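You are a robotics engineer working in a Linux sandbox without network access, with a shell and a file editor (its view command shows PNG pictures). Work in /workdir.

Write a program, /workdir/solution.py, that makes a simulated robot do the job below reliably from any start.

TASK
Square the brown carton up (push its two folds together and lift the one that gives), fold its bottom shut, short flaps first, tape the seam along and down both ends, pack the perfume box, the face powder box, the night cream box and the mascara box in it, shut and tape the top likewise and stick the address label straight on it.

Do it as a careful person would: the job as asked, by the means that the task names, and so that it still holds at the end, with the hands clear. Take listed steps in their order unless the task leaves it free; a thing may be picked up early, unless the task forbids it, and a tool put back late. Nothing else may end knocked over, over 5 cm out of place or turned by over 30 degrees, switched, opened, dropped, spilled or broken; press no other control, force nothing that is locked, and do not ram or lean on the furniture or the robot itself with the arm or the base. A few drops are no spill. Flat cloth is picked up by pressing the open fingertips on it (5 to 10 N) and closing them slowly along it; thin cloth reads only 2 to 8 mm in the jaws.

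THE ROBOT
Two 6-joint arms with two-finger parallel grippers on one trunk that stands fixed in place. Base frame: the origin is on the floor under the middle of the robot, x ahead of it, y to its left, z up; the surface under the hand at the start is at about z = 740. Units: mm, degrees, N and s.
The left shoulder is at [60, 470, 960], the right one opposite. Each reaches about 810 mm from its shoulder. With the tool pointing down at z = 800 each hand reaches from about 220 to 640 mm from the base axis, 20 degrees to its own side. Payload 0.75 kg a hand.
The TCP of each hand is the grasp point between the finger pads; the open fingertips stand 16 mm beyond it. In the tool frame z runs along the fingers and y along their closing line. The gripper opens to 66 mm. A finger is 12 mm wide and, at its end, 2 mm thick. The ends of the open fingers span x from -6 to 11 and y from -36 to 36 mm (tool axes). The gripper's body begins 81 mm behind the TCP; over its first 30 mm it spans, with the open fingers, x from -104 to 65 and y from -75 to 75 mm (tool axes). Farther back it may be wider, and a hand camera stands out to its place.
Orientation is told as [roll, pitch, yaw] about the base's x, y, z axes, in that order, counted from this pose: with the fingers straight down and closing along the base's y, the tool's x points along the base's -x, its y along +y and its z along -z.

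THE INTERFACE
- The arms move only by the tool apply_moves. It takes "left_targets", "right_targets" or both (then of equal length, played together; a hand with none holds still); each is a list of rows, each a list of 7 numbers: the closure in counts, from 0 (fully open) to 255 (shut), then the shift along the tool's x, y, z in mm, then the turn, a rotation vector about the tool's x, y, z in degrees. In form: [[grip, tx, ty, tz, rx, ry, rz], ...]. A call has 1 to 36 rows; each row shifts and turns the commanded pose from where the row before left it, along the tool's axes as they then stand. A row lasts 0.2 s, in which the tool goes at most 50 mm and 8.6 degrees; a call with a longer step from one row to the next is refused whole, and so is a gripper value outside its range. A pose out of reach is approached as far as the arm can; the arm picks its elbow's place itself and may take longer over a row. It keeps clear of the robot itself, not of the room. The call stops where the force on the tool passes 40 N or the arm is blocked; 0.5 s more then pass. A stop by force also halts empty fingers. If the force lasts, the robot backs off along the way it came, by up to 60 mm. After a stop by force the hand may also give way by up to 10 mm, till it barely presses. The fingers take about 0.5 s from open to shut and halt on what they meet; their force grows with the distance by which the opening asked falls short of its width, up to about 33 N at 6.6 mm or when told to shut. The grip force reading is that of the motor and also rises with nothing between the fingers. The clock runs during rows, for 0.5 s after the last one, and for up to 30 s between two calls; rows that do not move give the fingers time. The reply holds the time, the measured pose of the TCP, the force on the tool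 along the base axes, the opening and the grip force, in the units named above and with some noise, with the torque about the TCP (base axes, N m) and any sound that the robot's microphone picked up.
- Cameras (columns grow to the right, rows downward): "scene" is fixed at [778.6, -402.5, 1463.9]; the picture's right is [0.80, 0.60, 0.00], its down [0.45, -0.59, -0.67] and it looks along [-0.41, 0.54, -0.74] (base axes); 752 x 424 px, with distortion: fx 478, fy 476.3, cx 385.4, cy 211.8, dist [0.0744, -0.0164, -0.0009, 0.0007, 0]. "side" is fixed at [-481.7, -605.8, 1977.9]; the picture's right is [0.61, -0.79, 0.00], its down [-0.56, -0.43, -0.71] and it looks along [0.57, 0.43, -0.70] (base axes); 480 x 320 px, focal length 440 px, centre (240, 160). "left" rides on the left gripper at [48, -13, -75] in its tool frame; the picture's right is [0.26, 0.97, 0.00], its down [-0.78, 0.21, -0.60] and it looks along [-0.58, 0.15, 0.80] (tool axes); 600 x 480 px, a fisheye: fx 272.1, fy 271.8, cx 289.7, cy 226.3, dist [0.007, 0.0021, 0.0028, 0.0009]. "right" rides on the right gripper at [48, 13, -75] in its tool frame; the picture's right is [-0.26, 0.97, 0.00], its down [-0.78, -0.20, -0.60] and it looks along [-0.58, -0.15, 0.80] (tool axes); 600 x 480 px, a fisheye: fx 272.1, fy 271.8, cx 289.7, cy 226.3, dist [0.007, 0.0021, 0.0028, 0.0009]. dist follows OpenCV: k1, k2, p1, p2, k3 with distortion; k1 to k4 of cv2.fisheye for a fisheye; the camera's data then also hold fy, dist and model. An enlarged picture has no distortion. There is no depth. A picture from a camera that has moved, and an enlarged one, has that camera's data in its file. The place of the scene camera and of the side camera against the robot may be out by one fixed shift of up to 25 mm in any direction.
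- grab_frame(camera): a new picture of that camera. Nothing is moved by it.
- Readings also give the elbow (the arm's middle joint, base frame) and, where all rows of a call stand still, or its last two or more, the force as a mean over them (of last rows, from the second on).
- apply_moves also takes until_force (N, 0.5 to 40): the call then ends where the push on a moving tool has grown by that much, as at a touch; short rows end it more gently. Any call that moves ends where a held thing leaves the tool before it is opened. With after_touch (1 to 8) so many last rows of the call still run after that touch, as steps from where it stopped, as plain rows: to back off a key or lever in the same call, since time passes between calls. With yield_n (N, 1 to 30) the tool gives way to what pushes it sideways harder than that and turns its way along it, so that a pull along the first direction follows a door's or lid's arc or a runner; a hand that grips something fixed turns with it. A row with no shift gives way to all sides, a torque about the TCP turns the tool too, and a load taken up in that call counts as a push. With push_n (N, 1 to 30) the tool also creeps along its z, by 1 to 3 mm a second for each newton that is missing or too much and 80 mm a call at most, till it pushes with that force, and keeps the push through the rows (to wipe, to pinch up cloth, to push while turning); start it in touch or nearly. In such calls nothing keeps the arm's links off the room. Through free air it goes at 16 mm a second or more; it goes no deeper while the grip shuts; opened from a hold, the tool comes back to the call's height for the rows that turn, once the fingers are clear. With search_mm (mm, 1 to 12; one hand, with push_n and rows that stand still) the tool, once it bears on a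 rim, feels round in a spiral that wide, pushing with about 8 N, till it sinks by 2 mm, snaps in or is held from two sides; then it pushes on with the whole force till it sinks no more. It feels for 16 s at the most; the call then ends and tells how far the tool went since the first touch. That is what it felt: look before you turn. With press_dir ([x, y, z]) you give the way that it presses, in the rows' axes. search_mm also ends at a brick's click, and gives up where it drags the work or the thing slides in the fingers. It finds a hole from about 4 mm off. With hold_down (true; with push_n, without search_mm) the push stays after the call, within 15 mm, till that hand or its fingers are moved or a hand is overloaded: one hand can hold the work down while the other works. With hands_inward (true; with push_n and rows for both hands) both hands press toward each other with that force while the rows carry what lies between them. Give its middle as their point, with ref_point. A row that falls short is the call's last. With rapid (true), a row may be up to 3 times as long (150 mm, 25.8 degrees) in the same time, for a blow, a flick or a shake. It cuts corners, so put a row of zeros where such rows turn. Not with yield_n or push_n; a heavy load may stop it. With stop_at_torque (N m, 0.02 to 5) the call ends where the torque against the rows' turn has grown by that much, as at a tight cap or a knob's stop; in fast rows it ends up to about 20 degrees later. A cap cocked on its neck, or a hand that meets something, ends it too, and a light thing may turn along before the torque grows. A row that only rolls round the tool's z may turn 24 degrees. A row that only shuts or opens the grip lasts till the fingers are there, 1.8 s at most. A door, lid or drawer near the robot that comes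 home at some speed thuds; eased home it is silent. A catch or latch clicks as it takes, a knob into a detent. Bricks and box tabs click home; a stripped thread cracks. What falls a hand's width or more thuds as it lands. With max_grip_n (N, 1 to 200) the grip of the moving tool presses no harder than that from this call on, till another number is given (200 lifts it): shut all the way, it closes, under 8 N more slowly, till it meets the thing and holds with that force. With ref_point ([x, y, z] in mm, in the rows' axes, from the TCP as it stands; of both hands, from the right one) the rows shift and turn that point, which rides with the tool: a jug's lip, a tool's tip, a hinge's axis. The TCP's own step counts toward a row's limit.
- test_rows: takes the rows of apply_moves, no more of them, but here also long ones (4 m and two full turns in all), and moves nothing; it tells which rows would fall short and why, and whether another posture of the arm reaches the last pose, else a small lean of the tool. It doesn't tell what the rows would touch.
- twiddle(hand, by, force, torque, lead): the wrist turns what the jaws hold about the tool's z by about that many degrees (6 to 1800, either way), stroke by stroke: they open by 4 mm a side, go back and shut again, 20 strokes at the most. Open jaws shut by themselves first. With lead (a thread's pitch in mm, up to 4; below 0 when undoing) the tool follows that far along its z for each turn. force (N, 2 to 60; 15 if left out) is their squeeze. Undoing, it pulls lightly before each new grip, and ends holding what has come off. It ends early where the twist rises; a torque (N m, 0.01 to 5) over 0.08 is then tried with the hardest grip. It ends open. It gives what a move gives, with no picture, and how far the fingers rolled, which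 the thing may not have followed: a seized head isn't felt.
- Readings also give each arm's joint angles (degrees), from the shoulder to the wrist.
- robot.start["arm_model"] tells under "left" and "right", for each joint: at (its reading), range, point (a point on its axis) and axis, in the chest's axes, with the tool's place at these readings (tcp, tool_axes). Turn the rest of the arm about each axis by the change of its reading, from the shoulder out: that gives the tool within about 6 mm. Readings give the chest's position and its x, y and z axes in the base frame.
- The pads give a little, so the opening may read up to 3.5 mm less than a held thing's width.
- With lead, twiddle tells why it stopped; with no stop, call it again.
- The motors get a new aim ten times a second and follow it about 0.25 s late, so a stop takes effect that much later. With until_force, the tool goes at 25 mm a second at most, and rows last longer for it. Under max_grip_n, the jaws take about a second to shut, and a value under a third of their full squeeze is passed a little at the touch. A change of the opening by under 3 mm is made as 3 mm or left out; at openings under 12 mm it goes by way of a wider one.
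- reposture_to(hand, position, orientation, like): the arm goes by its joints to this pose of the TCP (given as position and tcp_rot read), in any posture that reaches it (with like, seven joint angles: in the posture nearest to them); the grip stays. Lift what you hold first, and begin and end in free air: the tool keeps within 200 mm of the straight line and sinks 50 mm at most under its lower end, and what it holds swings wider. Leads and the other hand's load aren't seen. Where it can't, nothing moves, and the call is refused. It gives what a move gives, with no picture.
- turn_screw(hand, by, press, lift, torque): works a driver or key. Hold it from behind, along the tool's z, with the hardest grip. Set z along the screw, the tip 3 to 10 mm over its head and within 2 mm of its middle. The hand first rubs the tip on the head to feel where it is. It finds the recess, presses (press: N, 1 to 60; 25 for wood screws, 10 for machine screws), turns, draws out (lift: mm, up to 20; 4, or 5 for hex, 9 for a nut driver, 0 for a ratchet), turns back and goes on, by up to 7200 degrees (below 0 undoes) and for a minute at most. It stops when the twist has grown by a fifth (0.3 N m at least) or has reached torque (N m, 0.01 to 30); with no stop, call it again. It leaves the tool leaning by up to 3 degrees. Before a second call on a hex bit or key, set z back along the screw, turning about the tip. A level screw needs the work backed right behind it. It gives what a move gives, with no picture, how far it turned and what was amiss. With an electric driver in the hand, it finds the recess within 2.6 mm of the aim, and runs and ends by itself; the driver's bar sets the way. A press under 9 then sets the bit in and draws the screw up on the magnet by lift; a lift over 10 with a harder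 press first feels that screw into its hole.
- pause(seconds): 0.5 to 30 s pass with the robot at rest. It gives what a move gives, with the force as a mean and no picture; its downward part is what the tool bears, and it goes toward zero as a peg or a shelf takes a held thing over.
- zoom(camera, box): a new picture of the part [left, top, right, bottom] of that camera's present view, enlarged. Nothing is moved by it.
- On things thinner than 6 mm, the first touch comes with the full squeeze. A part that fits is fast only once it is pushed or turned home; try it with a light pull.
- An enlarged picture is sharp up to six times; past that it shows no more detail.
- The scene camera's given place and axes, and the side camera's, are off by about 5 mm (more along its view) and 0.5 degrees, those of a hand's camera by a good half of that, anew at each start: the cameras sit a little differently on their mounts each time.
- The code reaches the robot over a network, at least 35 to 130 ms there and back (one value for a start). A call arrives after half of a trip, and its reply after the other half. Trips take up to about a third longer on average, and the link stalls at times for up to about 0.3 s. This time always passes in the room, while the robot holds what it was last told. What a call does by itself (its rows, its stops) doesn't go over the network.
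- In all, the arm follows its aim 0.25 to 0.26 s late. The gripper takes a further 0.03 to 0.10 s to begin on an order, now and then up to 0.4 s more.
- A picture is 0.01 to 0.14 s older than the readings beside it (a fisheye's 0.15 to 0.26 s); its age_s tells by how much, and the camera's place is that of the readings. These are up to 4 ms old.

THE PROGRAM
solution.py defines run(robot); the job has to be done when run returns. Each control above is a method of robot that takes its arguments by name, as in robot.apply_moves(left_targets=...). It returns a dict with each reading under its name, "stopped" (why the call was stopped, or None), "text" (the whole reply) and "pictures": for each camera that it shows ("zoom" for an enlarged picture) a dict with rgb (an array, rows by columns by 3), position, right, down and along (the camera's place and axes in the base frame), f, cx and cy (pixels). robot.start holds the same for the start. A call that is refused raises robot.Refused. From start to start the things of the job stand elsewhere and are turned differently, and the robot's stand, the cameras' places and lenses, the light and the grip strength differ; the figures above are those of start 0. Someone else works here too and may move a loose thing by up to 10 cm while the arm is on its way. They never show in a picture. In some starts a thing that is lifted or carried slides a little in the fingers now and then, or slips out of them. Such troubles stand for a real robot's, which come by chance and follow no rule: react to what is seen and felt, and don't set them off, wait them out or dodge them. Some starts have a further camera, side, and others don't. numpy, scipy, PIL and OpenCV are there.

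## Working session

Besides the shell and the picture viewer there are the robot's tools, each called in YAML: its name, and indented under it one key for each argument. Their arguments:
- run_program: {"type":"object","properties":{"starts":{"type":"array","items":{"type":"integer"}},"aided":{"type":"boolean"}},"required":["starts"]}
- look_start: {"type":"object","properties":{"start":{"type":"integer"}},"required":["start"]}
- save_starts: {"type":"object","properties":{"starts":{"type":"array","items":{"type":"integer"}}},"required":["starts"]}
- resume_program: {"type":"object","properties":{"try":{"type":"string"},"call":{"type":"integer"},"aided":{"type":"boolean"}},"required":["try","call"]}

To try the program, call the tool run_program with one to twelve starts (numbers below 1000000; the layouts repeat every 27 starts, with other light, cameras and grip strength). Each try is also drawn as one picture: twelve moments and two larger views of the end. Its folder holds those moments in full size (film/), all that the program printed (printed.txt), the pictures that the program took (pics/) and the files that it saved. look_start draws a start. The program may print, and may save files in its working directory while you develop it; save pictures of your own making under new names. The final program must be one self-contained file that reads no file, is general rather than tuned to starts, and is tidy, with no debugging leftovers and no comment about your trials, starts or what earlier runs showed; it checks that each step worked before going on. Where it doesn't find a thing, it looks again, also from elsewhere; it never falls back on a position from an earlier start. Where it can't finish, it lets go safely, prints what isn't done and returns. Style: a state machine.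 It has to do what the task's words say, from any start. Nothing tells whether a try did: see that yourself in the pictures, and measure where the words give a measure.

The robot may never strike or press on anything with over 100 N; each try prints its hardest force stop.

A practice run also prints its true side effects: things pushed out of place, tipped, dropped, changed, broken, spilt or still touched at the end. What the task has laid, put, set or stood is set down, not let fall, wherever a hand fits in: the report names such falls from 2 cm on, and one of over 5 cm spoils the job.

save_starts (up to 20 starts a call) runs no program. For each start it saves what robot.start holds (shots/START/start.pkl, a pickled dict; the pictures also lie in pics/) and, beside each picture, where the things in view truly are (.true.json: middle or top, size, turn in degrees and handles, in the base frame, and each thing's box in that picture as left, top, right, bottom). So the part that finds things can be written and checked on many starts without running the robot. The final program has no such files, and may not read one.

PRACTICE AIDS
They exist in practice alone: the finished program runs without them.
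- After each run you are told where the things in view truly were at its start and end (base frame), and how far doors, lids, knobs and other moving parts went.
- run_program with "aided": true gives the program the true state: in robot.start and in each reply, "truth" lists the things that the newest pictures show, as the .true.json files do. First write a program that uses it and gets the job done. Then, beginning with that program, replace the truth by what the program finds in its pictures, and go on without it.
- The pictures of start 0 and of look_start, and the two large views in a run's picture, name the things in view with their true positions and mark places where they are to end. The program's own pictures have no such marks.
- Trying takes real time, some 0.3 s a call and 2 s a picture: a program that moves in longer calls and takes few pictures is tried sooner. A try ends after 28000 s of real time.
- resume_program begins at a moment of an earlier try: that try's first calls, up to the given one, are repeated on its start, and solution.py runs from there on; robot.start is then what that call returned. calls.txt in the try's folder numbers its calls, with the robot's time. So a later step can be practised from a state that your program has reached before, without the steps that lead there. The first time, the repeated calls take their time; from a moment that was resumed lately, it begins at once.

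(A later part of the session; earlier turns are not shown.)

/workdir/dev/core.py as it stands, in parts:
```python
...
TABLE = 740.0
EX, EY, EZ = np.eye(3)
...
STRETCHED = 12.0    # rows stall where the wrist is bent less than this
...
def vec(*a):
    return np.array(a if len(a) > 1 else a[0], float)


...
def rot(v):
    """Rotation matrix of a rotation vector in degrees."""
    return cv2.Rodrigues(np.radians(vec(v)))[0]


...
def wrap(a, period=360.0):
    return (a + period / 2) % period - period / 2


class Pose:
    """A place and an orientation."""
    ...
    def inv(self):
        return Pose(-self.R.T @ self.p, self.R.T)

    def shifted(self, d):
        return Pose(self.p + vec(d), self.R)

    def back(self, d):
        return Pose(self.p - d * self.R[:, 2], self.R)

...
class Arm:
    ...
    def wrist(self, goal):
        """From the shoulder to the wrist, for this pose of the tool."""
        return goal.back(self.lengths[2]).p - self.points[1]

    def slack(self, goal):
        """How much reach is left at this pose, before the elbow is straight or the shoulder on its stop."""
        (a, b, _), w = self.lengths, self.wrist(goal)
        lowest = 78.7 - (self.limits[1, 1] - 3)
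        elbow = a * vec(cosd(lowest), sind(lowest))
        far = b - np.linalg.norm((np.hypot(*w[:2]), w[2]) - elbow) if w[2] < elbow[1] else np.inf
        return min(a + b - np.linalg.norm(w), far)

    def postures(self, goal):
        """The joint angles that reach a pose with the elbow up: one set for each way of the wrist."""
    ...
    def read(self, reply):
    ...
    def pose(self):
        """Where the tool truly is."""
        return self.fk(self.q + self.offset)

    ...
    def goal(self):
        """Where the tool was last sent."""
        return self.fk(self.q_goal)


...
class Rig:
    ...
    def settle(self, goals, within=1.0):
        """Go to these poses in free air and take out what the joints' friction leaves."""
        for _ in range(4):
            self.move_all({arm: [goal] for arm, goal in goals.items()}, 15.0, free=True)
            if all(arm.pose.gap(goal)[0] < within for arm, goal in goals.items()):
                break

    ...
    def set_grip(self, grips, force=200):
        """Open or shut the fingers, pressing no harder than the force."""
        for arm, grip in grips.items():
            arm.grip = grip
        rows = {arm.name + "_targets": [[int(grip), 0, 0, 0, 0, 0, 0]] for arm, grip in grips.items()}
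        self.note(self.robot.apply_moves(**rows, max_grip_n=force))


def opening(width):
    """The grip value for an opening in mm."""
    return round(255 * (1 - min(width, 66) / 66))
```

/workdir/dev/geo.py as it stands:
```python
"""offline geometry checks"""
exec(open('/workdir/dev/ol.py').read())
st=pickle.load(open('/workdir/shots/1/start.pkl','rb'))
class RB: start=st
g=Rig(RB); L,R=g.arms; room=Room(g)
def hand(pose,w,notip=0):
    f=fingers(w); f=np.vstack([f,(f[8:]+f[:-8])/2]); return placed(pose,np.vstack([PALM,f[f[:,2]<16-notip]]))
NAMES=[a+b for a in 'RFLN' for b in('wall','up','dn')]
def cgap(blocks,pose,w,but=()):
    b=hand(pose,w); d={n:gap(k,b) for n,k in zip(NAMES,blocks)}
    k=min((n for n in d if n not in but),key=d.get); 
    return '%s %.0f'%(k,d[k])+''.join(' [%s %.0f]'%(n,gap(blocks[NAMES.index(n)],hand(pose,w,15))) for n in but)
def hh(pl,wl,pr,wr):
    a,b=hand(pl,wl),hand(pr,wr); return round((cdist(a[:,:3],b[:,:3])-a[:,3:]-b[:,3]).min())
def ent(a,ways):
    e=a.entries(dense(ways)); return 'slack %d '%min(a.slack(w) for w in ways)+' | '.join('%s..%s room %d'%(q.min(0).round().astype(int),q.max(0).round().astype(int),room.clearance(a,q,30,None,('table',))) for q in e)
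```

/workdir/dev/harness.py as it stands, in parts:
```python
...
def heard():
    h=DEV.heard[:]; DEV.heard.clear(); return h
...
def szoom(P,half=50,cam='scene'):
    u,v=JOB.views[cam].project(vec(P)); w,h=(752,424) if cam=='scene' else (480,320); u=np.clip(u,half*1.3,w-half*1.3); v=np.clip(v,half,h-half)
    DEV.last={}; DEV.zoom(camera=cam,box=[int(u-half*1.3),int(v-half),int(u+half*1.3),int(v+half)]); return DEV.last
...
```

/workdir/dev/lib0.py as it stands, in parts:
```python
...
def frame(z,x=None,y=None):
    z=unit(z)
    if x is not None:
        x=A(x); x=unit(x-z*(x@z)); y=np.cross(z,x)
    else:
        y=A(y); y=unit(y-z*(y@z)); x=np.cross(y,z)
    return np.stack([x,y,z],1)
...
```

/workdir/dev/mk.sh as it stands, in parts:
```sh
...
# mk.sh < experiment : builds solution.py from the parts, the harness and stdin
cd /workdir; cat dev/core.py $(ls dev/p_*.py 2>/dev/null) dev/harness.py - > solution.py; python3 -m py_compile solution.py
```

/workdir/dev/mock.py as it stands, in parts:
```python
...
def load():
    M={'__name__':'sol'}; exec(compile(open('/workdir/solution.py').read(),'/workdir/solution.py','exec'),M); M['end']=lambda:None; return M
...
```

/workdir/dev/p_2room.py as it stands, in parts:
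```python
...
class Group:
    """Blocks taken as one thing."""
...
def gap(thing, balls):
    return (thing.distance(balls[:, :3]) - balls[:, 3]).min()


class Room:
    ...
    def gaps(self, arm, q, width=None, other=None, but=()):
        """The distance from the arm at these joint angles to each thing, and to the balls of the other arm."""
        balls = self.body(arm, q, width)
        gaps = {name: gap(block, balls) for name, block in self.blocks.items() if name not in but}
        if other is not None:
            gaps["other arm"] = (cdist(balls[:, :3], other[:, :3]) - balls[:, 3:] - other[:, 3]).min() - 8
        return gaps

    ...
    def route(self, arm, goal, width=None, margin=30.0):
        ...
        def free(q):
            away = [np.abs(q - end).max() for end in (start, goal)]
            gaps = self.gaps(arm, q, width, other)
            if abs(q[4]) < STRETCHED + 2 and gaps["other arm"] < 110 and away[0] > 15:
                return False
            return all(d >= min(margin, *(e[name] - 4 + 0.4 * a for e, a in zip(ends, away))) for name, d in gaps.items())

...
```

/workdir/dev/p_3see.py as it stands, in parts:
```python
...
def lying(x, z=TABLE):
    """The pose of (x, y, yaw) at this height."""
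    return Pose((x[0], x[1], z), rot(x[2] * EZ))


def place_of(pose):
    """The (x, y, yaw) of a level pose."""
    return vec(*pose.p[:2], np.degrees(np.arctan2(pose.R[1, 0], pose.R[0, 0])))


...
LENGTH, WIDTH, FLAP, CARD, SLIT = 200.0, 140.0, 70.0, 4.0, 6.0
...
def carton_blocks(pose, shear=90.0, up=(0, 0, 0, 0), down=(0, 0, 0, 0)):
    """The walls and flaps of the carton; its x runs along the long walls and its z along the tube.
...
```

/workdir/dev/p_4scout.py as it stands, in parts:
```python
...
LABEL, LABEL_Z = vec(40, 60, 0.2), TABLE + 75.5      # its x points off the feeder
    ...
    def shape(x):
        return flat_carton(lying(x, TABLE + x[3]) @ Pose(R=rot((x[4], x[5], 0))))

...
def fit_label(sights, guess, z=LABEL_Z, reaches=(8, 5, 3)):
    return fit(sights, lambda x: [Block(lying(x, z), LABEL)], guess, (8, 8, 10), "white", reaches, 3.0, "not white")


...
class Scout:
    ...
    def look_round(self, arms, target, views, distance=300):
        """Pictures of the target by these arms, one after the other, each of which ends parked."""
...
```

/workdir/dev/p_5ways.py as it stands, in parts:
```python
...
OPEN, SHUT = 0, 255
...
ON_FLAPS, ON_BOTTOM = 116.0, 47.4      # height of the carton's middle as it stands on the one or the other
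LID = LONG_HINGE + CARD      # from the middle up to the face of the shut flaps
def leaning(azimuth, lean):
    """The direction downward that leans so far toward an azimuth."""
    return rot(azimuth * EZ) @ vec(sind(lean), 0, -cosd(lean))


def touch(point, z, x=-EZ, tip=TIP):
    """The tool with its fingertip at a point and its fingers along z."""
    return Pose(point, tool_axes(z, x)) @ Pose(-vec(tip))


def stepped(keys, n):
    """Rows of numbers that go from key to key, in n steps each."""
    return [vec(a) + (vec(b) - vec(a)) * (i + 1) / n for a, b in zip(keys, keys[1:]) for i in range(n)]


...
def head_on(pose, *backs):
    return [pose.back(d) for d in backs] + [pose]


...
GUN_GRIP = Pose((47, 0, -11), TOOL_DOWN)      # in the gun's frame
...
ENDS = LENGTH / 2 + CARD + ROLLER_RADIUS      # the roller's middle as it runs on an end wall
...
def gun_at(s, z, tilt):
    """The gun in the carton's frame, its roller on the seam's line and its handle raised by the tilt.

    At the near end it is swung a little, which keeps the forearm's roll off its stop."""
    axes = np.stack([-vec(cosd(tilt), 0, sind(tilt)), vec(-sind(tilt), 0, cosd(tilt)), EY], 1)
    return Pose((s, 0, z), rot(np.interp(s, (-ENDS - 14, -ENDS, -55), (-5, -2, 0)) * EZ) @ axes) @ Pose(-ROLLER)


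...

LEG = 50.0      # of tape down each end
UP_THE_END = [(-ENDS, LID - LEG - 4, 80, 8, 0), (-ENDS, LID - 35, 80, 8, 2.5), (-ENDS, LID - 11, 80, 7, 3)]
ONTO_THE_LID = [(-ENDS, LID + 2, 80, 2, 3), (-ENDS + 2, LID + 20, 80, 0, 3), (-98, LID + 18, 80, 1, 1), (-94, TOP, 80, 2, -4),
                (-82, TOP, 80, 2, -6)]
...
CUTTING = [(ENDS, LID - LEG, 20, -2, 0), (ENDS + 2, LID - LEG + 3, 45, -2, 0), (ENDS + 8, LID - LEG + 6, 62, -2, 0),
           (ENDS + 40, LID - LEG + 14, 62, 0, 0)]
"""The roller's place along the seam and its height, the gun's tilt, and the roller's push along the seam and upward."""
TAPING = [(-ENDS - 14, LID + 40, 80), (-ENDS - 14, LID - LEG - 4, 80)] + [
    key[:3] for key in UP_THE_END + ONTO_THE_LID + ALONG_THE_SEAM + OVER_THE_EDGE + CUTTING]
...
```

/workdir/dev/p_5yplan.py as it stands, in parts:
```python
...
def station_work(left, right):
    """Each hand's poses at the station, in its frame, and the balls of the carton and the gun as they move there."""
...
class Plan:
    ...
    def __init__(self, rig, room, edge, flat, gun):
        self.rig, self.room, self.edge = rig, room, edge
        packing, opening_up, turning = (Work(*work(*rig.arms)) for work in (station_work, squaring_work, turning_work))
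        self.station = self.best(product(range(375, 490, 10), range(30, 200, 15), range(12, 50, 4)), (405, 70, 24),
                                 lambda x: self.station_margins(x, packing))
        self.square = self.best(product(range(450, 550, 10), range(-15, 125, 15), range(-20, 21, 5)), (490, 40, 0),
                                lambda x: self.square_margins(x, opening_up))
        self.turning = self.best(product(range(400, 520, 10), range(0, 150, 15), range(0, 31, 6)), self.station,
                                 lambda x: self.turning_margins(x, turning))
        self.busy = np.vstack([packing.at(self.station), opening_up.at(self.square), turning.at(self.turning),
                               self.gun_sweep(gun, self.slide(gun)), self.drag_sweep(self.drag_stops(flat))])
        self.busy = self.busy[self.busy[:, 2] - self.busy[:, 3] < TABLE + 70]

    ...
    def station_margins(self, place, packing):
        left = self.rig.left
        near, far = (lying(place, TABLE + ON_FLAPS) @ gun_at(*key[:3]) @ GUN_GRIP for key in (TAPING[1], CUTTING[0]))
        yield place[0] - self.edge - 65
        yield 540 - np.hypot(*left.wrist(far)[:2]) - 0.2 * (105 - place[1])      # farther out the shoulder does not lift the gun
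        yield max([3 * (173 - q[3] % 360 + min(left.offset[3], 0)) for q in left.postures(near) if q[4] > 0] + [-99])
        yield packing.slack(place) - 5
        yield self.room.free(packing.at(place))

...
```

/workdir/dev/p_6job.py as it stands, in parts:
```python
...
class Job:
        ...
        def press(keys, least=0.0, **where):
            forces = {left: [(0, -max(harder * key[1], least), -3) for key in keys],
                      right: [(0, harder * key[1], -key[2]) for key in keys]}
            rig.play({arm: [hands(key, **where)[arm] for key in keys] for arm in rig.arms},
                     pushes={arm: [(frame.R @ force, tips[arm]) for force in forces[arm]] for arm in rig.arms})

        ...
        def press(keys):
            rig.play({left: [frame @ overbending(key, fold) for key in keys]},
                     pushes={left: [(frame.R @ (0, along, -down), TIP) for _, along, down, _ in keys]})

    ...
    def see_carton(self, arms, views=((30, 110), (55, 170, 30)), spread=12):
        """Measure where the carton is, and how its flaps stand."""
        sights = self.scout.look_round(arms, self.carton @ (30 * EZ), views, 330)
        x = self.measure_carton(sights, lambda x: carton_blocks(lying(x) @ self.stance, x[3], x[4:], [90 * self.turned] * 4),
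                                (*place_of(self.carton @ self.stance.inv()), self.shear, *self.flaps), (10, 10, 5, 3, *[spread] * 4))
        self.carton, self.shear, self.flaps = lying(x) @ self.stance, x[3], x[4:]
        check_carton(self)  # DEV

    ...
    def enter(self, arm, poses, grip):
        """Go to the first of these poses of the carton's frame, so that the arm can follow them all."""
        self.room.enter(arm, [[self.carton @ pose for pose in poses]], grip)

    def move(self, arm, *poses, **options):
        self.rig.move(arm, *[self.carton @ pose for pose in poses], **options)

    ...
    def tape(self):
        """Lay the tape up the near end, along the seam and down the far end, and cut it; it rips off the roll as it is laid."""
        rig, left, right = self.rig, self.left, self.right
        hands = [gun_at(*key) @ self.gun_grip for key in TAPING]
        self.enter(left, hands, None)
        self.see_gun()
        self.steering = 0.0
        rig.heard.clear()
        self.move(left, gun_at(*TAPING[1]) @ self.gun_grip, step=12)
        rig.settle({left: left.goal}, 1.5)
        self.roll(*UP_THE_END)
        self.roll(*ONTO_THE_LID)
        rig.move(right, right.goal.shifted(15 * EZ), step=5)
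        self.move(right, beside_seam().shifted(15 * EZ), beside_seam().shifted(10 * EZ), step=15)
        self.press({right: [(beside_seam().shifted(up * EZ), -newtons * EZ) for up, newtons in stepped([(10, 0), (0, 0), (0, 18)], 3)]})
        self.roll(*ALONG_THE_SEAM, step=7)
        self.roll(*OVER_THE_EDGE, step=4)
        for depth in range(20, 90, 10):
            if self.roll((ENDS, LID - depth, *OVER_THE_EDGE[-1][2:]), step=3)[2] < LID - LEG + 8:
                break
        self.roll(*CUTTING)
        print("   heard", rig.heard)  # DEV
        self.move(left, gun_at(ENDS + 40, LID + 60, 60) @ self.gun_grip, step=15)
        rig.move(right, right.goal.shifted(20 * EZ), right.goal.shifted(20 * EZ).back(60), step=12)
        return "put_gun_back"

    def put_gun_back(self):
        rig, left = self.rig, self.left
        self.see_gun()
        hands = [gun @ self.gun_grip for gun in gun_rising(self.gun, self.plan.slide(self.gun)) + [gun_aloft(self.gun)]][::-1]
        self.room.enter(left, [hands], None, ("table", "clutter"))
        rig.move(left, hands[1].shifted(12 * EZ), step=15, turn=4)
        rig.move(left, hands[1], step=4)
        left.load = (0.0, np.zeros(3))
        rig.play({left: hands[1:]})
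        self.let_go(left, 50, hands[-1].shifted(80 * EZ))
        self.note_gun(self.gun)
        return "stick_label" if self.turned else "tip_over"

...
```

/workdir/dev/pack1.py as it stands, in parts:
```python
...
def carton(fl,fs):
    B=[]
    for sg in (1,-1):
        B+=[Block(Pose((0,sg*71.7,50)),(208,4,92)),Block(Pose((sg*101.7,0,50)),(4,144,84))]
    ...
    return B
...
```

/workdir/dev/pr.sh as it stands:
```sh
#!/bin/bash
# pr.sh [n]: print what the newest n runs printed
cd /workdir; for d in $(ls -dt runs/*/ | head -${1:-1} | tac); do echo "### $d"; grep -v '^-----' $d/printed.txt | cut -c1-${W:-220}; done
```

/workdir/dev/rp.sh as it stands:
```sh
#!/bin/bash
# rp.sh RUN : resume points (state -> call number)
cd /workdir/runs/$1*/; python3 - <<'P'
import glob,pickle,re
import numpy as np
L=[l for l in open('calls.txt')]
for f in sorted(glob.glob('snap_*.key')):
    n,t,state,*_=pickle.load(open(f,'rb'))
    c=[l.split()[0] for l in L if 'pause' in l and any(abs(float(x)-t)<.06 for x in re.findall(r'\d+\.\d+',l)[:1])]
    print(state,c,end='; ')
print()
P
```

```bash
cd /workdir; W=190 dev/pr.sh
```

```text
### runs/104_start6/
restored (np.float64(0.319770889754152), '/workdir/runs/103_start6/snap_807.key', 807, 1423.5)
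== fold_long_flaps (call 807, 1424 s)
   enter right 0 [ 58.  18. 135.  12. -42.  43.] [  81.   54.   76.   94.  -75. -120.] 21
   flap 2.3
  R right 38 moved [ 2.  1. -0.] [ 0. -0. -0.] bt=36 ft=-39 lt=87 lw=90 rt=88 l [2. 0. 2.] F[ 3. -4.  3.] w65.7 r [-0. -2. -0.] F[-5. -5.  1.] w2.3
   enter left 0 [ 32.  -1. 130.  52.  40. -93.] [ 40.  21. 112.  57.  33. -94.] 93
  R left 90 moved [-2. 10. -0.] [0. 0. 0.] bt=36 ft=90 lt=90 lw=90 rt=90 l [ 2.  3. -2.] F[-1.  8. 11.] w0.0 r [-3.  6. -1.] F[-4. -2.  1.] w2.3
  R R out moved [ 1.  3. -0.] [-0.  0. -0.] bt=20 ft=90 lt=90 lw=90 rt=90 l [ 2.  2. -1.] F[0. 4. 7.] w0.0 r [-1. -3. -8.] F[ 3.  4. -3.] w18.4
   enter right 0 [ 45.  40.  69.  47.  41. -69.] [ 50.  53.  59.  47.  36. -66.] 130
  R held moved [ 1.  3. -0.] [0. 0. 0.] bt=90 ft=90 lt=90 rt=90 l [ 0. -1.  1.] F[ 2. -5. -2.] w0.0 r [ 3. -0.  1.] F[-1. -2. 17.] w66.1
  T  [381.  94. 787.] hd 27.6 up 1.00 bb=90 bt=90 bw=90 fb=90 ft=90 lb=90 lt=90 rb=90 rt=90 rw=90
== take_gun (call 847, 1511 s)
   carton [378.6  90.1  27.9  89.9  90.3  90.1  91.5  90. ] 0.96 [0.4 0.3 0.3 0.4 2.7 3.  2.8 3. ]
  true-seen [ 3.5  1.7 -0.3] [-0.3  0.  -0.3] bb=90 bt=90 bw=90 ft=90 lt=90 lw=90 rt=90 rw=90
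   enter left 0 [  1.  18. 104.   0.  58.   8.] [-21.  17. 117.  80. 100.  85.] 52
   gun [ 2.4 -2.2 -1.7] 0.98
   in hand [ 0.2 -0.   1.  -0.1 -4.1 -1.1] 0.23 [2.9 0.3 1.7 1.  3.5 1.3]
  T  [381.  93. 787.] hd 27.6 up 1.00 bb=90 bt=90 bw=90 ft=90 lt=90 lw=90 rt=90 rw=90
== tape (call 879, 1562 s)
   enter left 0 [  64.    1.  128.   -5.  -40. -167.] [  15.   32.   99.  -58.  -59. -113.] 14
   in hand [ -0.3  -0.    0.   -0.2 -13.   -0.8] 0.76 [2.8 0.3 1.2 1.  1.  1.1]
  G [-116.   -4.   80.    8.    0.] read [-105.3   -2.2   -3.2] 81.7 true [-111.7   -1.1   -3.2   78.8] w 20.0 c [5. 2.] -0.0 rip
  G [-116.   15.   80.    8.    2.] read [-104.2   -2.6   17.8] 81.9 true [-112.    -1.5   17.7   78.5] w 20.2 c [5. 2.] -0.0 snap, rip
  G [-116.   39.   80.    7.    3.] read [-103.8   -0.9   42.1] 82.0 true [-113.    -1.5   41.6   78.3] w 20.2 c [5. 2.] -0.0 rip
  G [-116.   52.   80.    2.    3.] read [-103.3   -0.6   56.2] 81.9 true [-107.    -1.6   55.1   79.7] w 20.0 c [5. 2.] -0.0
  G [-114.   70.   80.    0.    3.] read [-114.1   -0.9   74.2] 80.0 true [-116.2   -0.9   73.6   78.3] w 20.0 c [5. 2.] -0.0
  G [-98.  68.  80.   1.   1.] read [-91.    2.1  72. ] 81.0 true [-93.5   1.4  70.9  79.2] w 20.0 c [5. 2.] -0.0
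  G [-94.  62.  80.   2.  -4.] read [-84.6   5.4  60.4] 81.4 true [-87.9   3.5  60.   79.5] w 20.0 c [5. 2.] -0.0 rip
  G [-82.  62.  80.   2.  -6.] read [-74.7   0.7  60.4] 80.8 true [-76.9   1.6  60.   79.3] w 20.0 c [5. 2.] -0.0 rip
  G [-55.  62.  78.   2.  -6.] read [-46.7   2.4  60.4] 79.3 true [-50.2   0.5  60.3  77.3] w 20.0 c [5. 2.] -0.0 rip
  G [-20.  62.  70.   2.  -6.] read [-11.    1.6  59.3] 71.3 true [-13.   -0.   60.2  69.6] w 20.0 c [5. 2.] -0.0 rip
  G [15. 62. 58.  2. -6.] read [25.2 -0.3 58.4] 59.6 true [22.6 -1.9 59.8 57.8] w 20.0 c [5. 2.] -0.0 rip, rip
  G [50. 62. 45.  2. -6.] read [59.7 -0.1 57.1] 46.7 true [57.4 -1.6 59.7 45. ] w 20.0 c [5. 2.] -0.0 rip
  G [78. 62. 32.  2. -6.] read [87.5  1.9 56.1] 33.9 true [86.  -0.6 59.6 32. ] w 20.0 c [5. 2.] -0.0 rip
  G [97. 62. 24.  2. -6.] read [111.    2.6  53.1] 26.9 true [113.9   1.3  53.4  26.3] w 20.0 c [5. 2.] -0.0 rip
  G [99. 62. 22.  2.  0.] read [109.9  -0.6  59.7] 23.8 true [110.1  -0.1  62.4  22.6] w 20.0 c [5. 2.] -0.0
  G [120.  62.  20.   1.   0.] read [126.3  -2.7  61.8] 21.3 true [125.9  -2.6  66.5  19.5] w 20.0 c [5. 2.] -0.0
  G [120.  44.  20.   0.  -2.] read [123.9   0.2  39.3] 21.5 true [124.4  -1.9  42.1  20.2] w 20.0 c [5. 2.] -0.0
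  G [116.  42.  20.  -8.  -2.] read [115.7  -0.6  39.3] 20.8 true [121.3   3.9  33.4  22.6] w 20.0 c [5. 2.] -0.0 rip
  G [116.  30.  20.  -8.  -2.] read [115.1  -1.3  28.4] 20.6 true [120.1   2.6  23.6  21.9] w 20.0 c [5. 2.] -0.0 rip
  G [116.  20.  20.  -8.  -2.] read [115.1  -0.6  19.5] 20.5 true [120.7   4.8  14.5  22. ] w 20.0 c [5. 2.] -0.0
  G [116.  10.  20.  -8.  -2.] read [115.2  -0.    9.2] 20.4 true [120.7   4.8   3.5  22. ] w 20.0 c [5. 2.] -0.0 rip
  G [116.   0.  20.  -8.  -2.] read [115.1  -0.3  -0.9] 20.4 true [120.6   3.5  -6.4  21.9] w 20.0 c [5. 2.] -0.0 snap, rip
  G [116.   0.  20.  -2.   0.] read [115.2  -0.4  -0.4] 20.4 true [121.7   4.8  -7.6  22.6] w 20.0 c [5. 2.] -0.0
  G [118.   3.  45.  -2.   0.] read [113.2   0.1   0.7] 43.9 true [120.    5.4  -2.7  45.4] w 20.0 c [5. 2.] -0.0
  G [124.   6.  62.  -2.   0.] read [118.5  -0.5   3.7] 60.8 true [127.2   3.6   0.6  62.4] w 20.0 c [5. 2.] -0.0
  G [156.  14.  62.   0.   0.] read [158.   -1.5  15.7] 62.2 true [165.7   2.7  13.2  63.7] w 20.0 c [5. 2.] -0.0
   heard Counter({'rip': 16, 'heard': 15, 'snap': 2})
  T  [382.  94. 787.] hd 27.5 up 1.00 bb=90 bt=90 bw=90 ft=90 lt=90 lw=90 rt=90 rw=90 snap
== put_gun_back (call 957, 1650 s)
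   in hand [ 0.5 -0.   0.6 -0.1 -0.5 -1.5] 0.59 [2.9 0.3 1.5 1.  0.9 1.6]
   enter left 0 [-19.  18. 107.  68. 102.  94.] [  3.  27. 118.  -6.  21.  16.] 41
travel left it found no way there; nothing moved [ 10.   23.6  91.6 -57.6 -13.1 -29.8] [ -2.8  24.6 101.4  -2.1  30.8  24.4]
travel left it found no way there; nothing moved [ 10.2  23.6  92.1 -56.  -12.8 -32.5] [-4.  29.4 85.3  9.  33.9 33.9]
travel left it found no way there; nothing moved [ 10.3  23.6  92.4 -54.2 -12.9 -34.9] [  4.3  21.3 101.8 -35.7   4.7  -8.6]
put_gun_back: it found no way there; nothing moved
  T  [382.  94. 787.] hd 27.5 up 1.00 bb=90 bt=90 bw=90 ft=90 lt=90 lw=90 rt=90 rw=90
== end at put_gun_back (call 973, 1665 s)
```

```bash
cd /workdir; ls runs/104_start6/pics | tail -6; python3 - <<'E'
import cv2,numpy as np,glob
d='runs/104_start6/pics/'
a=cv2.imread(sorted(glob.glob(d+'*_scene.png'))[-1])[90:250,220:420]; b=cv2.imread(sorted(glob.glob(d+'*_side.png'))[-1])[80:200,210:360]
a=cv2.resize(a,None,fx=3.6,fy=3.6,interpolation=cv2.INTER_CUBIC); b=cv2.resize(b,(int(150*a.shape[0]/120),a.shape[0]),interpolation=cv2.INTER_CUBIC)
cv2.imwrite('v/a.png',np.hstack([a,b]))
E
```

```text
991_scene.json
991_scene.png
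996_scene.json
996_scene.png
998_scene.json
998_scene.png
```

```bash
cd /workdir; python3 - <<'E'
import cv2,numpy as np,glob,os
d='runs/104_start6/pics/'
k=lambda f:int(os.path.basename(f).split('_')[0])
fa=sorted(glob.glob(d+'*_scene.png'),key=k)[-1]; fb=sorted(glob.glob(d+'*_side.png'),key=k)[-1]; print(fa,fb)
a=cv2.imread(fa)[90:250,220:420]; b=cv2.imread(fb)[80:200,210:360]
a=cv2.resize(a,None,fx=3.6,fy=3.6,interpolation=cv2.INTER_CUBIC); b=cv2.resize(b,(int(150*a.shape[0]/120),a.shape[0]),interpolation=cv2.INTER_CUBIC)
cv2.imwrite('v/a.png',np.hstack([a,b]))
E
```

```text
runs/104_start6/pics/1050_scene.png runs/104_start6/pics/1051_side.png
```

View /workdir/v/a.png

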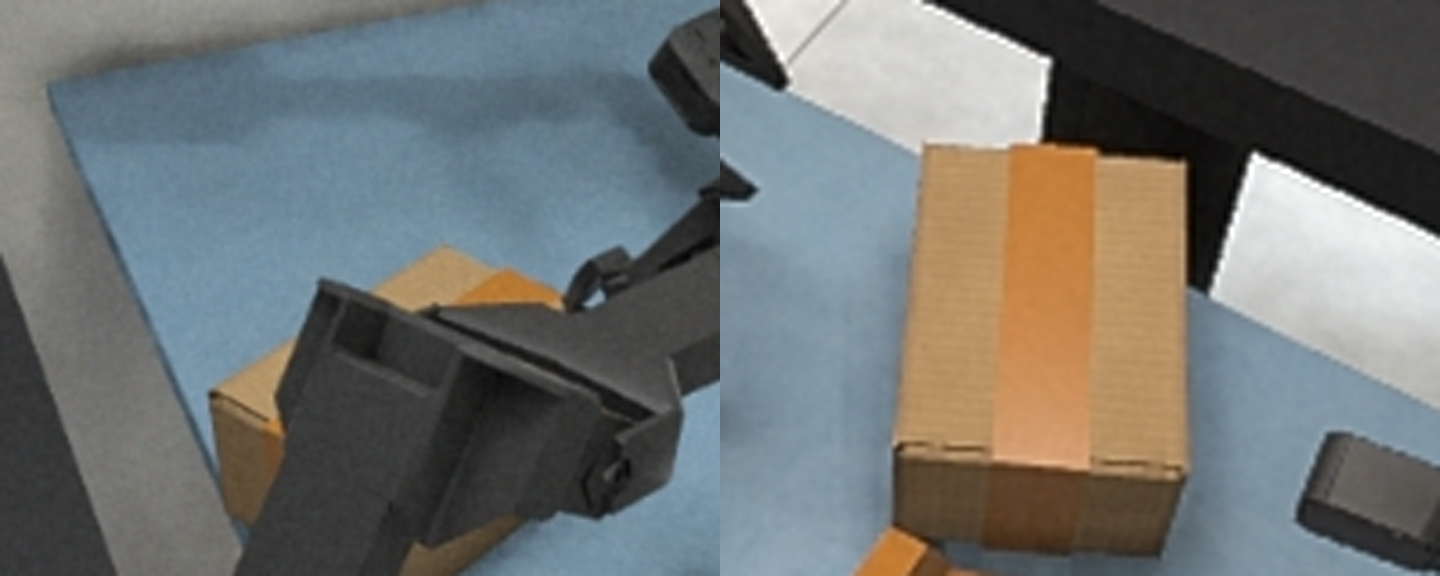

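```bash
cd /workdir; ls v | head -80; ls -d runs/00[2-9]* runs/01[0-3]*; for f in $(ls runs/00[2-6]*/pics/*zoom*.png 2>/dev/null | head -20); do echo $f; done
```

```text
a.png
lay0.png
lay1.png
lay2.png
layouts.png
poster.png
runs/002_start0
runs/004_start0
runs/005_start0
runs/006_start1
runs/006_start12
runs/007_start1
runs/008_start1
runs/009_start1
runs/010_start1
runs/011_start1
runs/012_start1
runs/013_start1
runs/002_start0/pics/001_zoom.png
runs/002_start0/pics/002_zoom.png
runs/002_start0/pics/003_zoom.png
runs/002_start0/pics/004_zoom.png
runs/002_start0/pics/005_zoom.png
runs/002_start0/pics/006_zoom.png
runs/002_start0/pics/007_zoom.png
runs/002_start0/pics/008_zoom.png
runs/002_start0/pics/009_zoom.png
runs/004_start0/pics/023_zoom.png
runs/004_start0/pics/026_zoom.png
runs/005_start0/pics/006_zoom.png
runs/005_start0/pics/011_zoom.png
runs/005_start0/pics/015_zoom.png
runs/005_start0/pics/020_zoom.png
runs/005_start0/pics/025_zoom.png
```

View /workdir/v/poster.png

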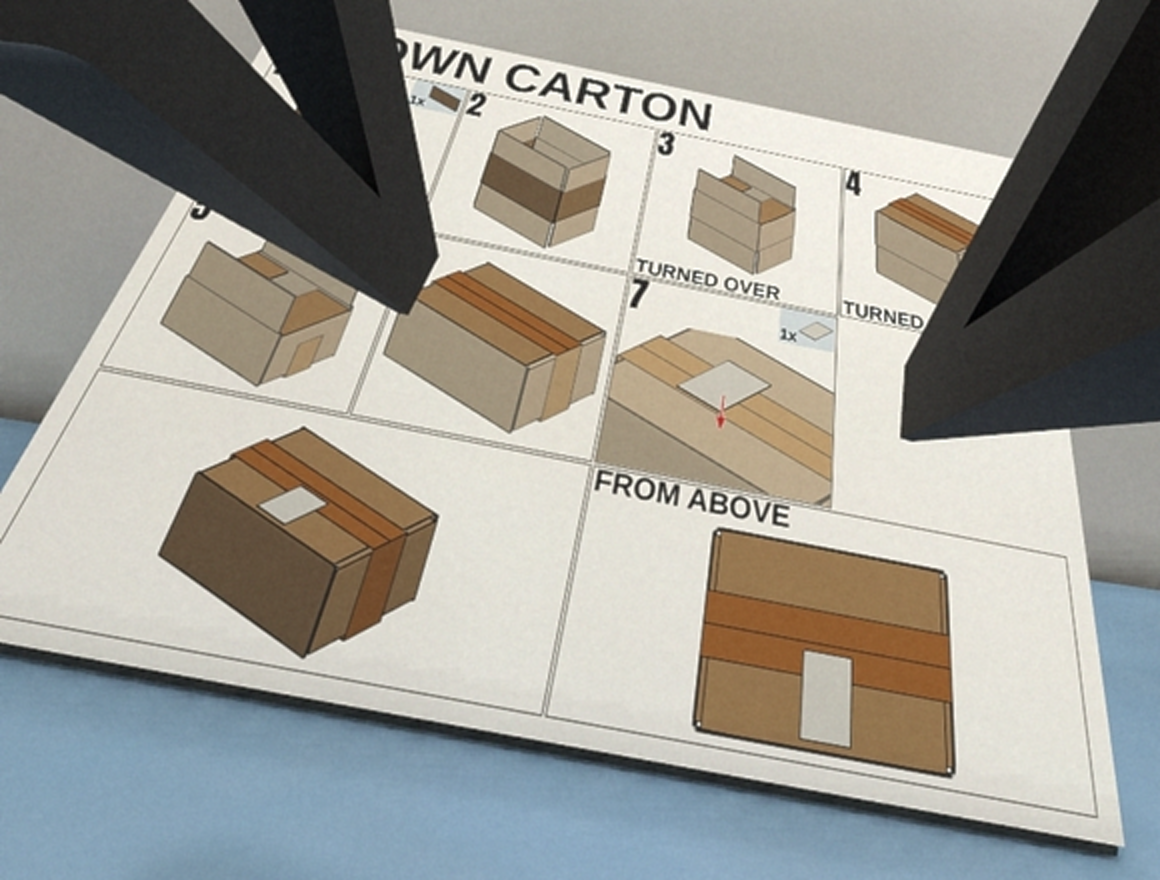

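```bash
cd /workdir; cat > /tmp/t8.py <<'E'
exec(open('/workdir/dev/geo.py').read())
poses,balls=station_work(L,R)
def marg(x):
    f=lying(x)
    q4=[]
    for z in (ON_FLAPS,ON_BOTTOM):
        for key in (TAPING[0],TAPING[1],UP_THE_END[0][:3],UP_THE_END[2][:3],ONTO_THE_LID[1][:3],ONTO_THE_LID[3][:3]):
            q4.append(min([q[3]%360 for q in L.postures(lying(x,TABLE+z)@gun_at(*key)@GUN_GRIP) if q[4]>0]+[199]))
    far=max(np.hypot(*L.wrist(lying(x,TABLE+ON_FLAPS)@gun_at(*k)@GUN_GRIP)[:2]) for k in TAPING[:-1])
    sr=[R.slack(f@p) for p in poses[R]]; sl=[L.slack(f@p) for p in poses[L]]
    return vec(q4).round().astype(int),round(far),round(min(sr)),int(np.argmin(sr)),round(min(sl))
for x in ((375,120,24),(385,90,28),(395,105,28),(405,70,24),(405,70,32),(420,60,32),(445,30,32),(445,30,38),(445,60,32),(445,0,38),(375,60,34),(375,90,34),(350,90,34)):
    print(x,*marg(vec(x)))
E
python3 /tmp/t8.py; python3 - <<'E'
import json,glob
for n in range(27):
    T={}
    for f in glob.glob('/workdir/shots/%d/pics/*.true.json'%n):
        d=json.load(open(f)); d=d if isinstance(d,list) else d.get('things',d)
        for t in d: T[t['name']]=t
    g=T.get('red tape gun'); l=T.get('address label')
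    print(n,g and (g.get('centre') or g.get('middle'),g.get('turn') or g.get('yaw')),l and (l.get('centre') or l.get('middle'),l.get('turn') or l.get('yaw')))
print(l)
E
```

```text
(375, 120, 24) [154 164 167 164 160 156 162 167 169 168 166 162] 502 16 11 57
(385, 90, 28) [171 174 199 199 199 171 174 199 199 199 199 173] 495 35 12 63
(395, 105, 28) [164 170 173 172 170 165 169 172 174 174 173 169] 502 21 12 57
(405, 70, 24) [153 163 166 163 160 156 161 166 168 167 165 162] 540 47 12 24
(405, 70, 32) [199 199 199 185 186 199 199 199 199 199 199 199] 495 11 12 53
(420, 60, 32) [199 199 199 199 199 199 199 199 199 199 199 199] 511 3 12 36
(445, 30, 32) [175 199 199 199 199 199 199 199 199 199 199 199] 542 -5 12 0
(445, 30, 38) [198 191 195 198 199 196 192 189 192 194 195 191] 507 -34 12 10
(445, 60, 32) [169 173 199 199 199 171 173 175 199 199 199 173] 536 -17 12 17
(445, 0, 38) [199 195 199 199 199 199 197 192 196 198 199 196] 514 -24 12 -8
(375, 60, 34) [199 193 197 199 199 197 195 191 194 195 197 193] 456 28 12 72
(375, 90, 34) [196 190 193 196 198 192 191 188 191 192 193 189] 450 15 12 90
(350, 90, 34) [199 196 199 199 199 199 198 193 196 198 199 195] 426 33 12 108
0 None ([498.0, -158.0, 815.0], -84.0)
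1 None ([513.0, -240.0, 815.0], -90.0)
2 None ([538.0, -244.0, 815.0], -85.0)
3 ([491.0, 488.0, 769.0], 3.0) ([416.0, -238.0, 815.0], -77.0)
4 None ([500.0, -143.0, 815.0], -95.0)
5 None ([456.0, -315.0, 815.0], -64.0)
6 ([507.0, 484.0, 769.0], 6.0) ([512.0, -186.0, 815.0], -61.0)
7 None ([599.0, -219.0, 815.0], -72.0)
8 None ([506.0, -186.0, 815.0], -92.0)
9 ([563.0, 508.0, 769.0], 1.0) ([517.0, -129.0, 815.0], -53.0)
10 None ([542.0, -229.0, 815.0], -85.0)
11 None ([552.0, -228.0, 815.0], -81.0)
12 ([424.0, 410.0, 769.0], 0.0) ([513.0, -240.0, 815.0], -90.0)
13 ([488.0, 508.0, 769.0], 1.0) ([494.0, -138.0, 815.0], -62.0)
14 None ([564.0, -217.0, 815.0], -115.0)
15 None ([613.0, -240.0, 815.0], -90.0)
16 None ([630.0, -282.0, 815.0], -97.0)
17 ([524.0, 410.0, 769.0], 0.0) ([613.0, -240.0, 815.0], -90.0)
18 None ([594.0, -150.0, 815.0], -98.0)
19 None ([594.0, -160.0, 815.0], -76.0)
20 None ([592.0, -181.0, 815.0], -87.0)
21 None ([587.0, -147.0, 815.0], -101.0)
22 ([445.0, 544.0, 769.0], 5.0) ([542.0, -140.0, 815.0], -110.0)
23 None ([537.0, -133.0, 815.0], -103.0)
24 None ([532.0, -281.0, 815.0], -73.0)
25 None ([513.0, -240.0, 815.0], -90.0)
26 None ([685.0, -270.0, 815.0], -99.0)
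{'name': 'address label', 'centre': [685.0, -270.0, 815.0], 'size': [60.0, 40.0, 0.0], 'yaw': -99.0, 'tilt': 0, 'foot_top_z': [815.0, 816.0]}
```

```bash
cd /workdir; python3 - <<'E'
p='dev/p_2room.py'; s=open(p).read()
s=s.replace('''            if abs(q[4]) < STRETCHED + 2 and gaps["other arm"] < 110 and away[0] > 15:
                return False
''','''            wide_berth = min(gaps.values()) - 40 if len(self.carried[arm]) else gaps["other arm"]
            if abs(q[4]) < STRETCHED + 2 and wide_berth < 110 and away[0] > 15:      # a change of posture would be refused
                return False
''')
open(p,'w').write(s)
p='dev/p_5yplan.py'; s=open(p).read()
a=s.index("        near, far = (lying(place, TABLE + ON_FLAPS)"); b=s.index("        yield packing.slack(place) - 5")
s=s[:a]+'''        near, far = (lying(place, TABLE + z) @ gun_at(*key[:3]) @ GUN_GRIP for z, key in ((ON_BOTTOM, UP_THE_END[0]), (ON_FLAPS, CUTTING[0])))
        yield place[0] - self.edge - 55
        yield 540 - np.hypot(*left.wrist(far)[:2]) - 0.2 * (105 - place[1])      # farther out the shoulder does not lift the gun
        yield max([3 * (172 - q[3] % 360 + min(left.offset[3], 0)) for q in left.postures(near) if q[4] > 0] + [-99])
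'''+s[b:]
s=s.replace("range(12, 50, 4)), (405, 70, 24)","range(14, 33, 2)), (395, 90, 24)")
open(p,'w').write(s)
p='dev/p_5ways.py'; s=open(p).read()
s=s.replace("LEG = 50.0","LEG = 45.0").replace("(-ENDS, LID - LEG - 4, 80, 8, 0), (-ENDS, LID - 35, 80, 8, 2.5)","(-ENDS, LID - LEG, 80, 8, 0), (-ENDS, LID - 28, 80, 8, 2.5)").replace("(-ENDS - 14, LID - LEG - 4, 80)]","(-ENDS - 14, LID - LEG, 80)]")
s+='''

LABEL_PLACE = Pose((0, -FLAP / 2, LID), rot(180 * EZ))      # in the carton's frame


def label_grip(lean, azimuth=0.0, roll=1, height=0.0):
    """The right hand with the label's free edge between its fingertips, in the label's frame."""
    return touch((9, 0, height), leaning(180 + azimuth, 90 - lean), roll * rot(azimuth * EZ) @ EY)


def on_label(x, height=0.0):
    """The left hand with both fingertips on the label, in its frame."""
    return touch((x, 0, height), leaning(0, 15), EZ)
'''
open(p,'w').write(s)
p='dev/p_6job.py'; s=open(p).read()
s=s.replace("for depth in range(20, 90, 10):","for depth in range(18, 90, 7):")
s=s.replace('return "stick_label" if self.turned','return "take_label" if self.turned')
s+='''
    # ---- the label

    def take_label(self):
        """Pinch the edge of the label that stands off the feeder, and peel it up."""
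        rig, right = self.rig, self.right
        self.see_carton([self.left], spread=3)
        sights = self.scout.look_round([right], (*self.label[:2], LABEL_Z), ((15, 150), (30, 100)), 210)
        place, share, _ = fit_label(sights, self.label)
        print("   label", place - self.label, round(share, 2))  # DEV
        self.label, label = place, lying(place, LABEL_Z)
        ways = [(lean, azimuth, roll) for lean in (18, 26) for azimuth in (0, 25, -20) for roll in (1, -1)]
        paths = [[*head_on(label @ label_grip(*way), 50), label @ label_grip(*way, 45)] for way in ways]
        rank = self.room.enter(right, paths, opening(24), ("feeder",))
        self.label_way, (before, hand, lifted) = ways[rank][1:], paths[rank]
        rig.settle({right: hand.back(25)})
        rig.move(right, hand, step=6)
        labelrep(self, "at")  # DEV
        rig.set_grip({right: SHUT})
        labelrep(self, "shut")  # DEV
        rig.move(right, hand.shifted(10 * EZ), step=3)
        labelrep(self, "up 10")  # DEV
        rig.move(right, lifted, step=6)
        labelrep(self, "up")  # DEV
        return "stick_label"

    def stick_label(self):
        """Lay the label's far edge on the lid, press it on with the left hand and slide the right one out."""
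        rig, left, right = self.rig, self.left, self.right
        hands = {height: LABEL_PLACE @ label_grip(27, *self.label_way, height) for height in (60, 22, 5)}
        self.enter(right, [*hands.values(), hands[5].back(50)], None)
        rig.settle({right: self.carton @ hands[22]})
        labelrep(self, "over")  # DEV
        self.move(right, hands[5], step=3)
        labelrep(self, "down")  # DEV
        self.enter(left, [LABEL_PLACE @ on_label(-10, height) for height in (60, 0)], opening(36))
        rig.settle({left: self.carton @ LABEL_PLACE @ on_label(-10, 14)})
        self.press({left: [(LABEL_PLACE @ on_label(-10, height), -newtons * EZ) for height, newtons in stepped([(14, 0), (0, 0), (0, 10)], 4)]})
        labelrep(self, "pressed")  # DEV
        rig.set_grip({right: opening(6)})
        labelrep(self, "open")  # DEV
        self.move(right, hands[5].back(50), step=4)
        labelrep(self, "out")  # DEV
        self.move(left, LABEL_PLACE @ on_label(-10, 50), step=10)
        labelrep(self, "L off")  # DEV
        return "done"
'''
open(p,'w').write(s)
p='dev/harness.py'; s=open(p).read()
s+='''def labelrep(job,tag,half=22):
    R=job.right; P=R.pose@vec(4,0,25) if tag not in('out','L off','end') else job.carton@LABEL_PLACE.p
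    T={}
    for c in ('scene','side'):
        try: T.update(szoom(P,half if c=='scene' else half*.7,c))
        except Exception: pass
    t=T.get('address label'); print('  L',tag,'w',R.width,t and ('in tool',R.pose.inv()@vec(t['centre']),'on carton',job.carton.inv()@vec(t['centre']),'yaw %.1f'%wrap(t['yaw']-place_of(job.carton)[2]),'tilt',t['tilt'],t['size'],t.get('foot_top_z')),'dev',(R.pose.p-R.goal.p).round(),R.force,*heard())
'''
open(p,'w').write(s)
E
(echo "END='done'"; cat dev/std.txt) | dev/mk.sh; cat > /tmp/t9.py <<'E'
exec(open('/workdir/dev/geo.py').read())
C=lying((385,100,24),TABLE+ON_BOTTOM); B=Group(carton_blocks(Pose(),90,(90,)*4,(90,)*4))
for az in (0,25,-20):
  for roll in (1,-1):
    h=LABEL_PLACE@label_grip(27,az,roll,5); print(az,roll,round(gap(B,hand(h,6,10))),hh(LABEL_PLACE@on_label(-10),36,h,6),ent(R,[C@h.shifted(55*EZ),C@h,C@h.back(50)]))
print(ent(L,[C@LABEL_PLACE@on_label(-10,h) for h in (60,0)]),(LABEL_PLACE@on_label(-10)).R)
for p in ((512,-186,-61),(456,-315,-64),(685,-270,-99),(542,-140,-110),(416,-238,-77)):
  for roll in (1,-1):
    h=lying((p[0],p[1],p[2]-90),LABEL_Z)@label_grip(18,0,roll); print(p,roll,ent(R,[h.back(50),h,h.shifted(45*EZ)]))
E
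python3 /tmp/t9.py; dev/rp.sh 104
```

```text
0 1 4 21 slack 97 [ 72  38  84 -93  41  20]..[ 76  45  94 -85  44  32] room 31 | [  72   38   84   87  -44 -160]..[  76   45   94   95  -41 -148] room 31
0 -1 4 21 slack 102 [ 71  37  86  86 -44  21]..[ 75  44  95  93 -41  34] room 33 | [  71   37   86  -94   41 -159]..[  75   44   95  -87   44 -146] room 33
25 1 4 17 slack 136 [  63   30   97 -146   17   50]..[  64   39  109 -132   25   66] room 64 | [  63   30   97   34  -25 -130]..[  64   39  109   48  -17 -114] room 64
25 -1 4 17 slack 138 [ 62  30  98  31 -25  52]..[ 63  38 110  45 -16  68] room 71 | [  62   30   98 -149   16 -128]..[  63   38  110 -135   25 -112] room 71
-20 1 3 18 slack 43 [ 75  49  63 -73  62  13]..[ 80  55  69 -70  66  21] room 26 | [  75   49   63  107  -66 -167]..[  80   55   69  110  -62 -159] room 26
-20 -1 4 18 slack 50 [ 75  48  67 106 -65  15]..[ 80  53  72 109 -61  23] room 26 | [  75   48   67  -74   61 -165]..[  80   53   72  -71   65 -157] room 26
slack 37 [43 44 52 14 81 64]..[43 47 58 14 90 66] room 178 | [  43   44   52 -166  -90 -116]..[  43   47   58 -166  -81 -114] room 178 [[-1.   0.  -0.3]
 [ 0.   1.   0. ]
 [ 0.3  0.  -1. ]]
(512, -186, -61) 1 slack 158 [ 35  28 125   7 -58 -94]..[ 36  36 136   8 -47 -92] room 80
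(512, -186, -61) -1 slack 158 [ 34  28 125   5 -59  87]..[ 34  36 136   6 -47  89] room 84
(456, -315, -64) 1 slack 116 [ 16  20 148 170  62  89]..[ 18  32 157 172  77  92] room 34 | [ 15  20 148 -10 -78 -91]..[ 18  32 157  -8 -62 -88] room 34
(456, -315, -64) -1 slack 118 [ 13  20 147 -13 -77  89]..[ 16  32 157 -10 -62  92] room 36 | [ 13  20 147 167  62 -91]..[ 16  32 157 170  77 -88] room 36
(685, -270, -99) 1 slack 73 [  30   45   85 -119   41   45]..[  34   51   96 -114   47   55] room 166 | [  30   45   85   61  -47 -135]..[  34   51   97   66  -41 -125] room 166
(685, -270, -99) -1 slack 77 [ 29  44  87  59 -47  46]..[ 33  51  98  64 -41  56] room 168 | [  29   44   87 -121   41 -134]..[  33   51   98 -116   47 -124] room 168
(542, -140, -110) 1 slack 59 [ 55  48  80 -86  67  36]..[ 61  54  83 -83  71  41] room 95 | [  55   48   80   94  -71 -144]..[  61   54   83   97  -67 -139] room 95
(542, -140, -110) -1 slack 65 [ 55  47  82  93 -71  37]..[ 61  53  86  96 -67  43] room 92 | [  55   47   82  -87   67 -143]..[  61   53   86  -84   71 -137] room 92
(416, -238, -77) 1 slack 142 [  52   21  142 -140   61   80]..[  61   32  150 -132   71   88] room 14 | [  52   21  142   40  -71 -100]..[ 61  32 150  48 -61 -92] room 14
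(416, -238, -77) -1 slack 139 [ 51  21 143  38 -71  81]..[ 59  32 151  46 -62  89] room 14 | [  51   21  143 -142   61  -99]..[  59   32  151 -134   71  -91] room 14
take_gun ['847']; tape ['879']; put_gun_back ['957']; put_gun_back ['970']; 
```

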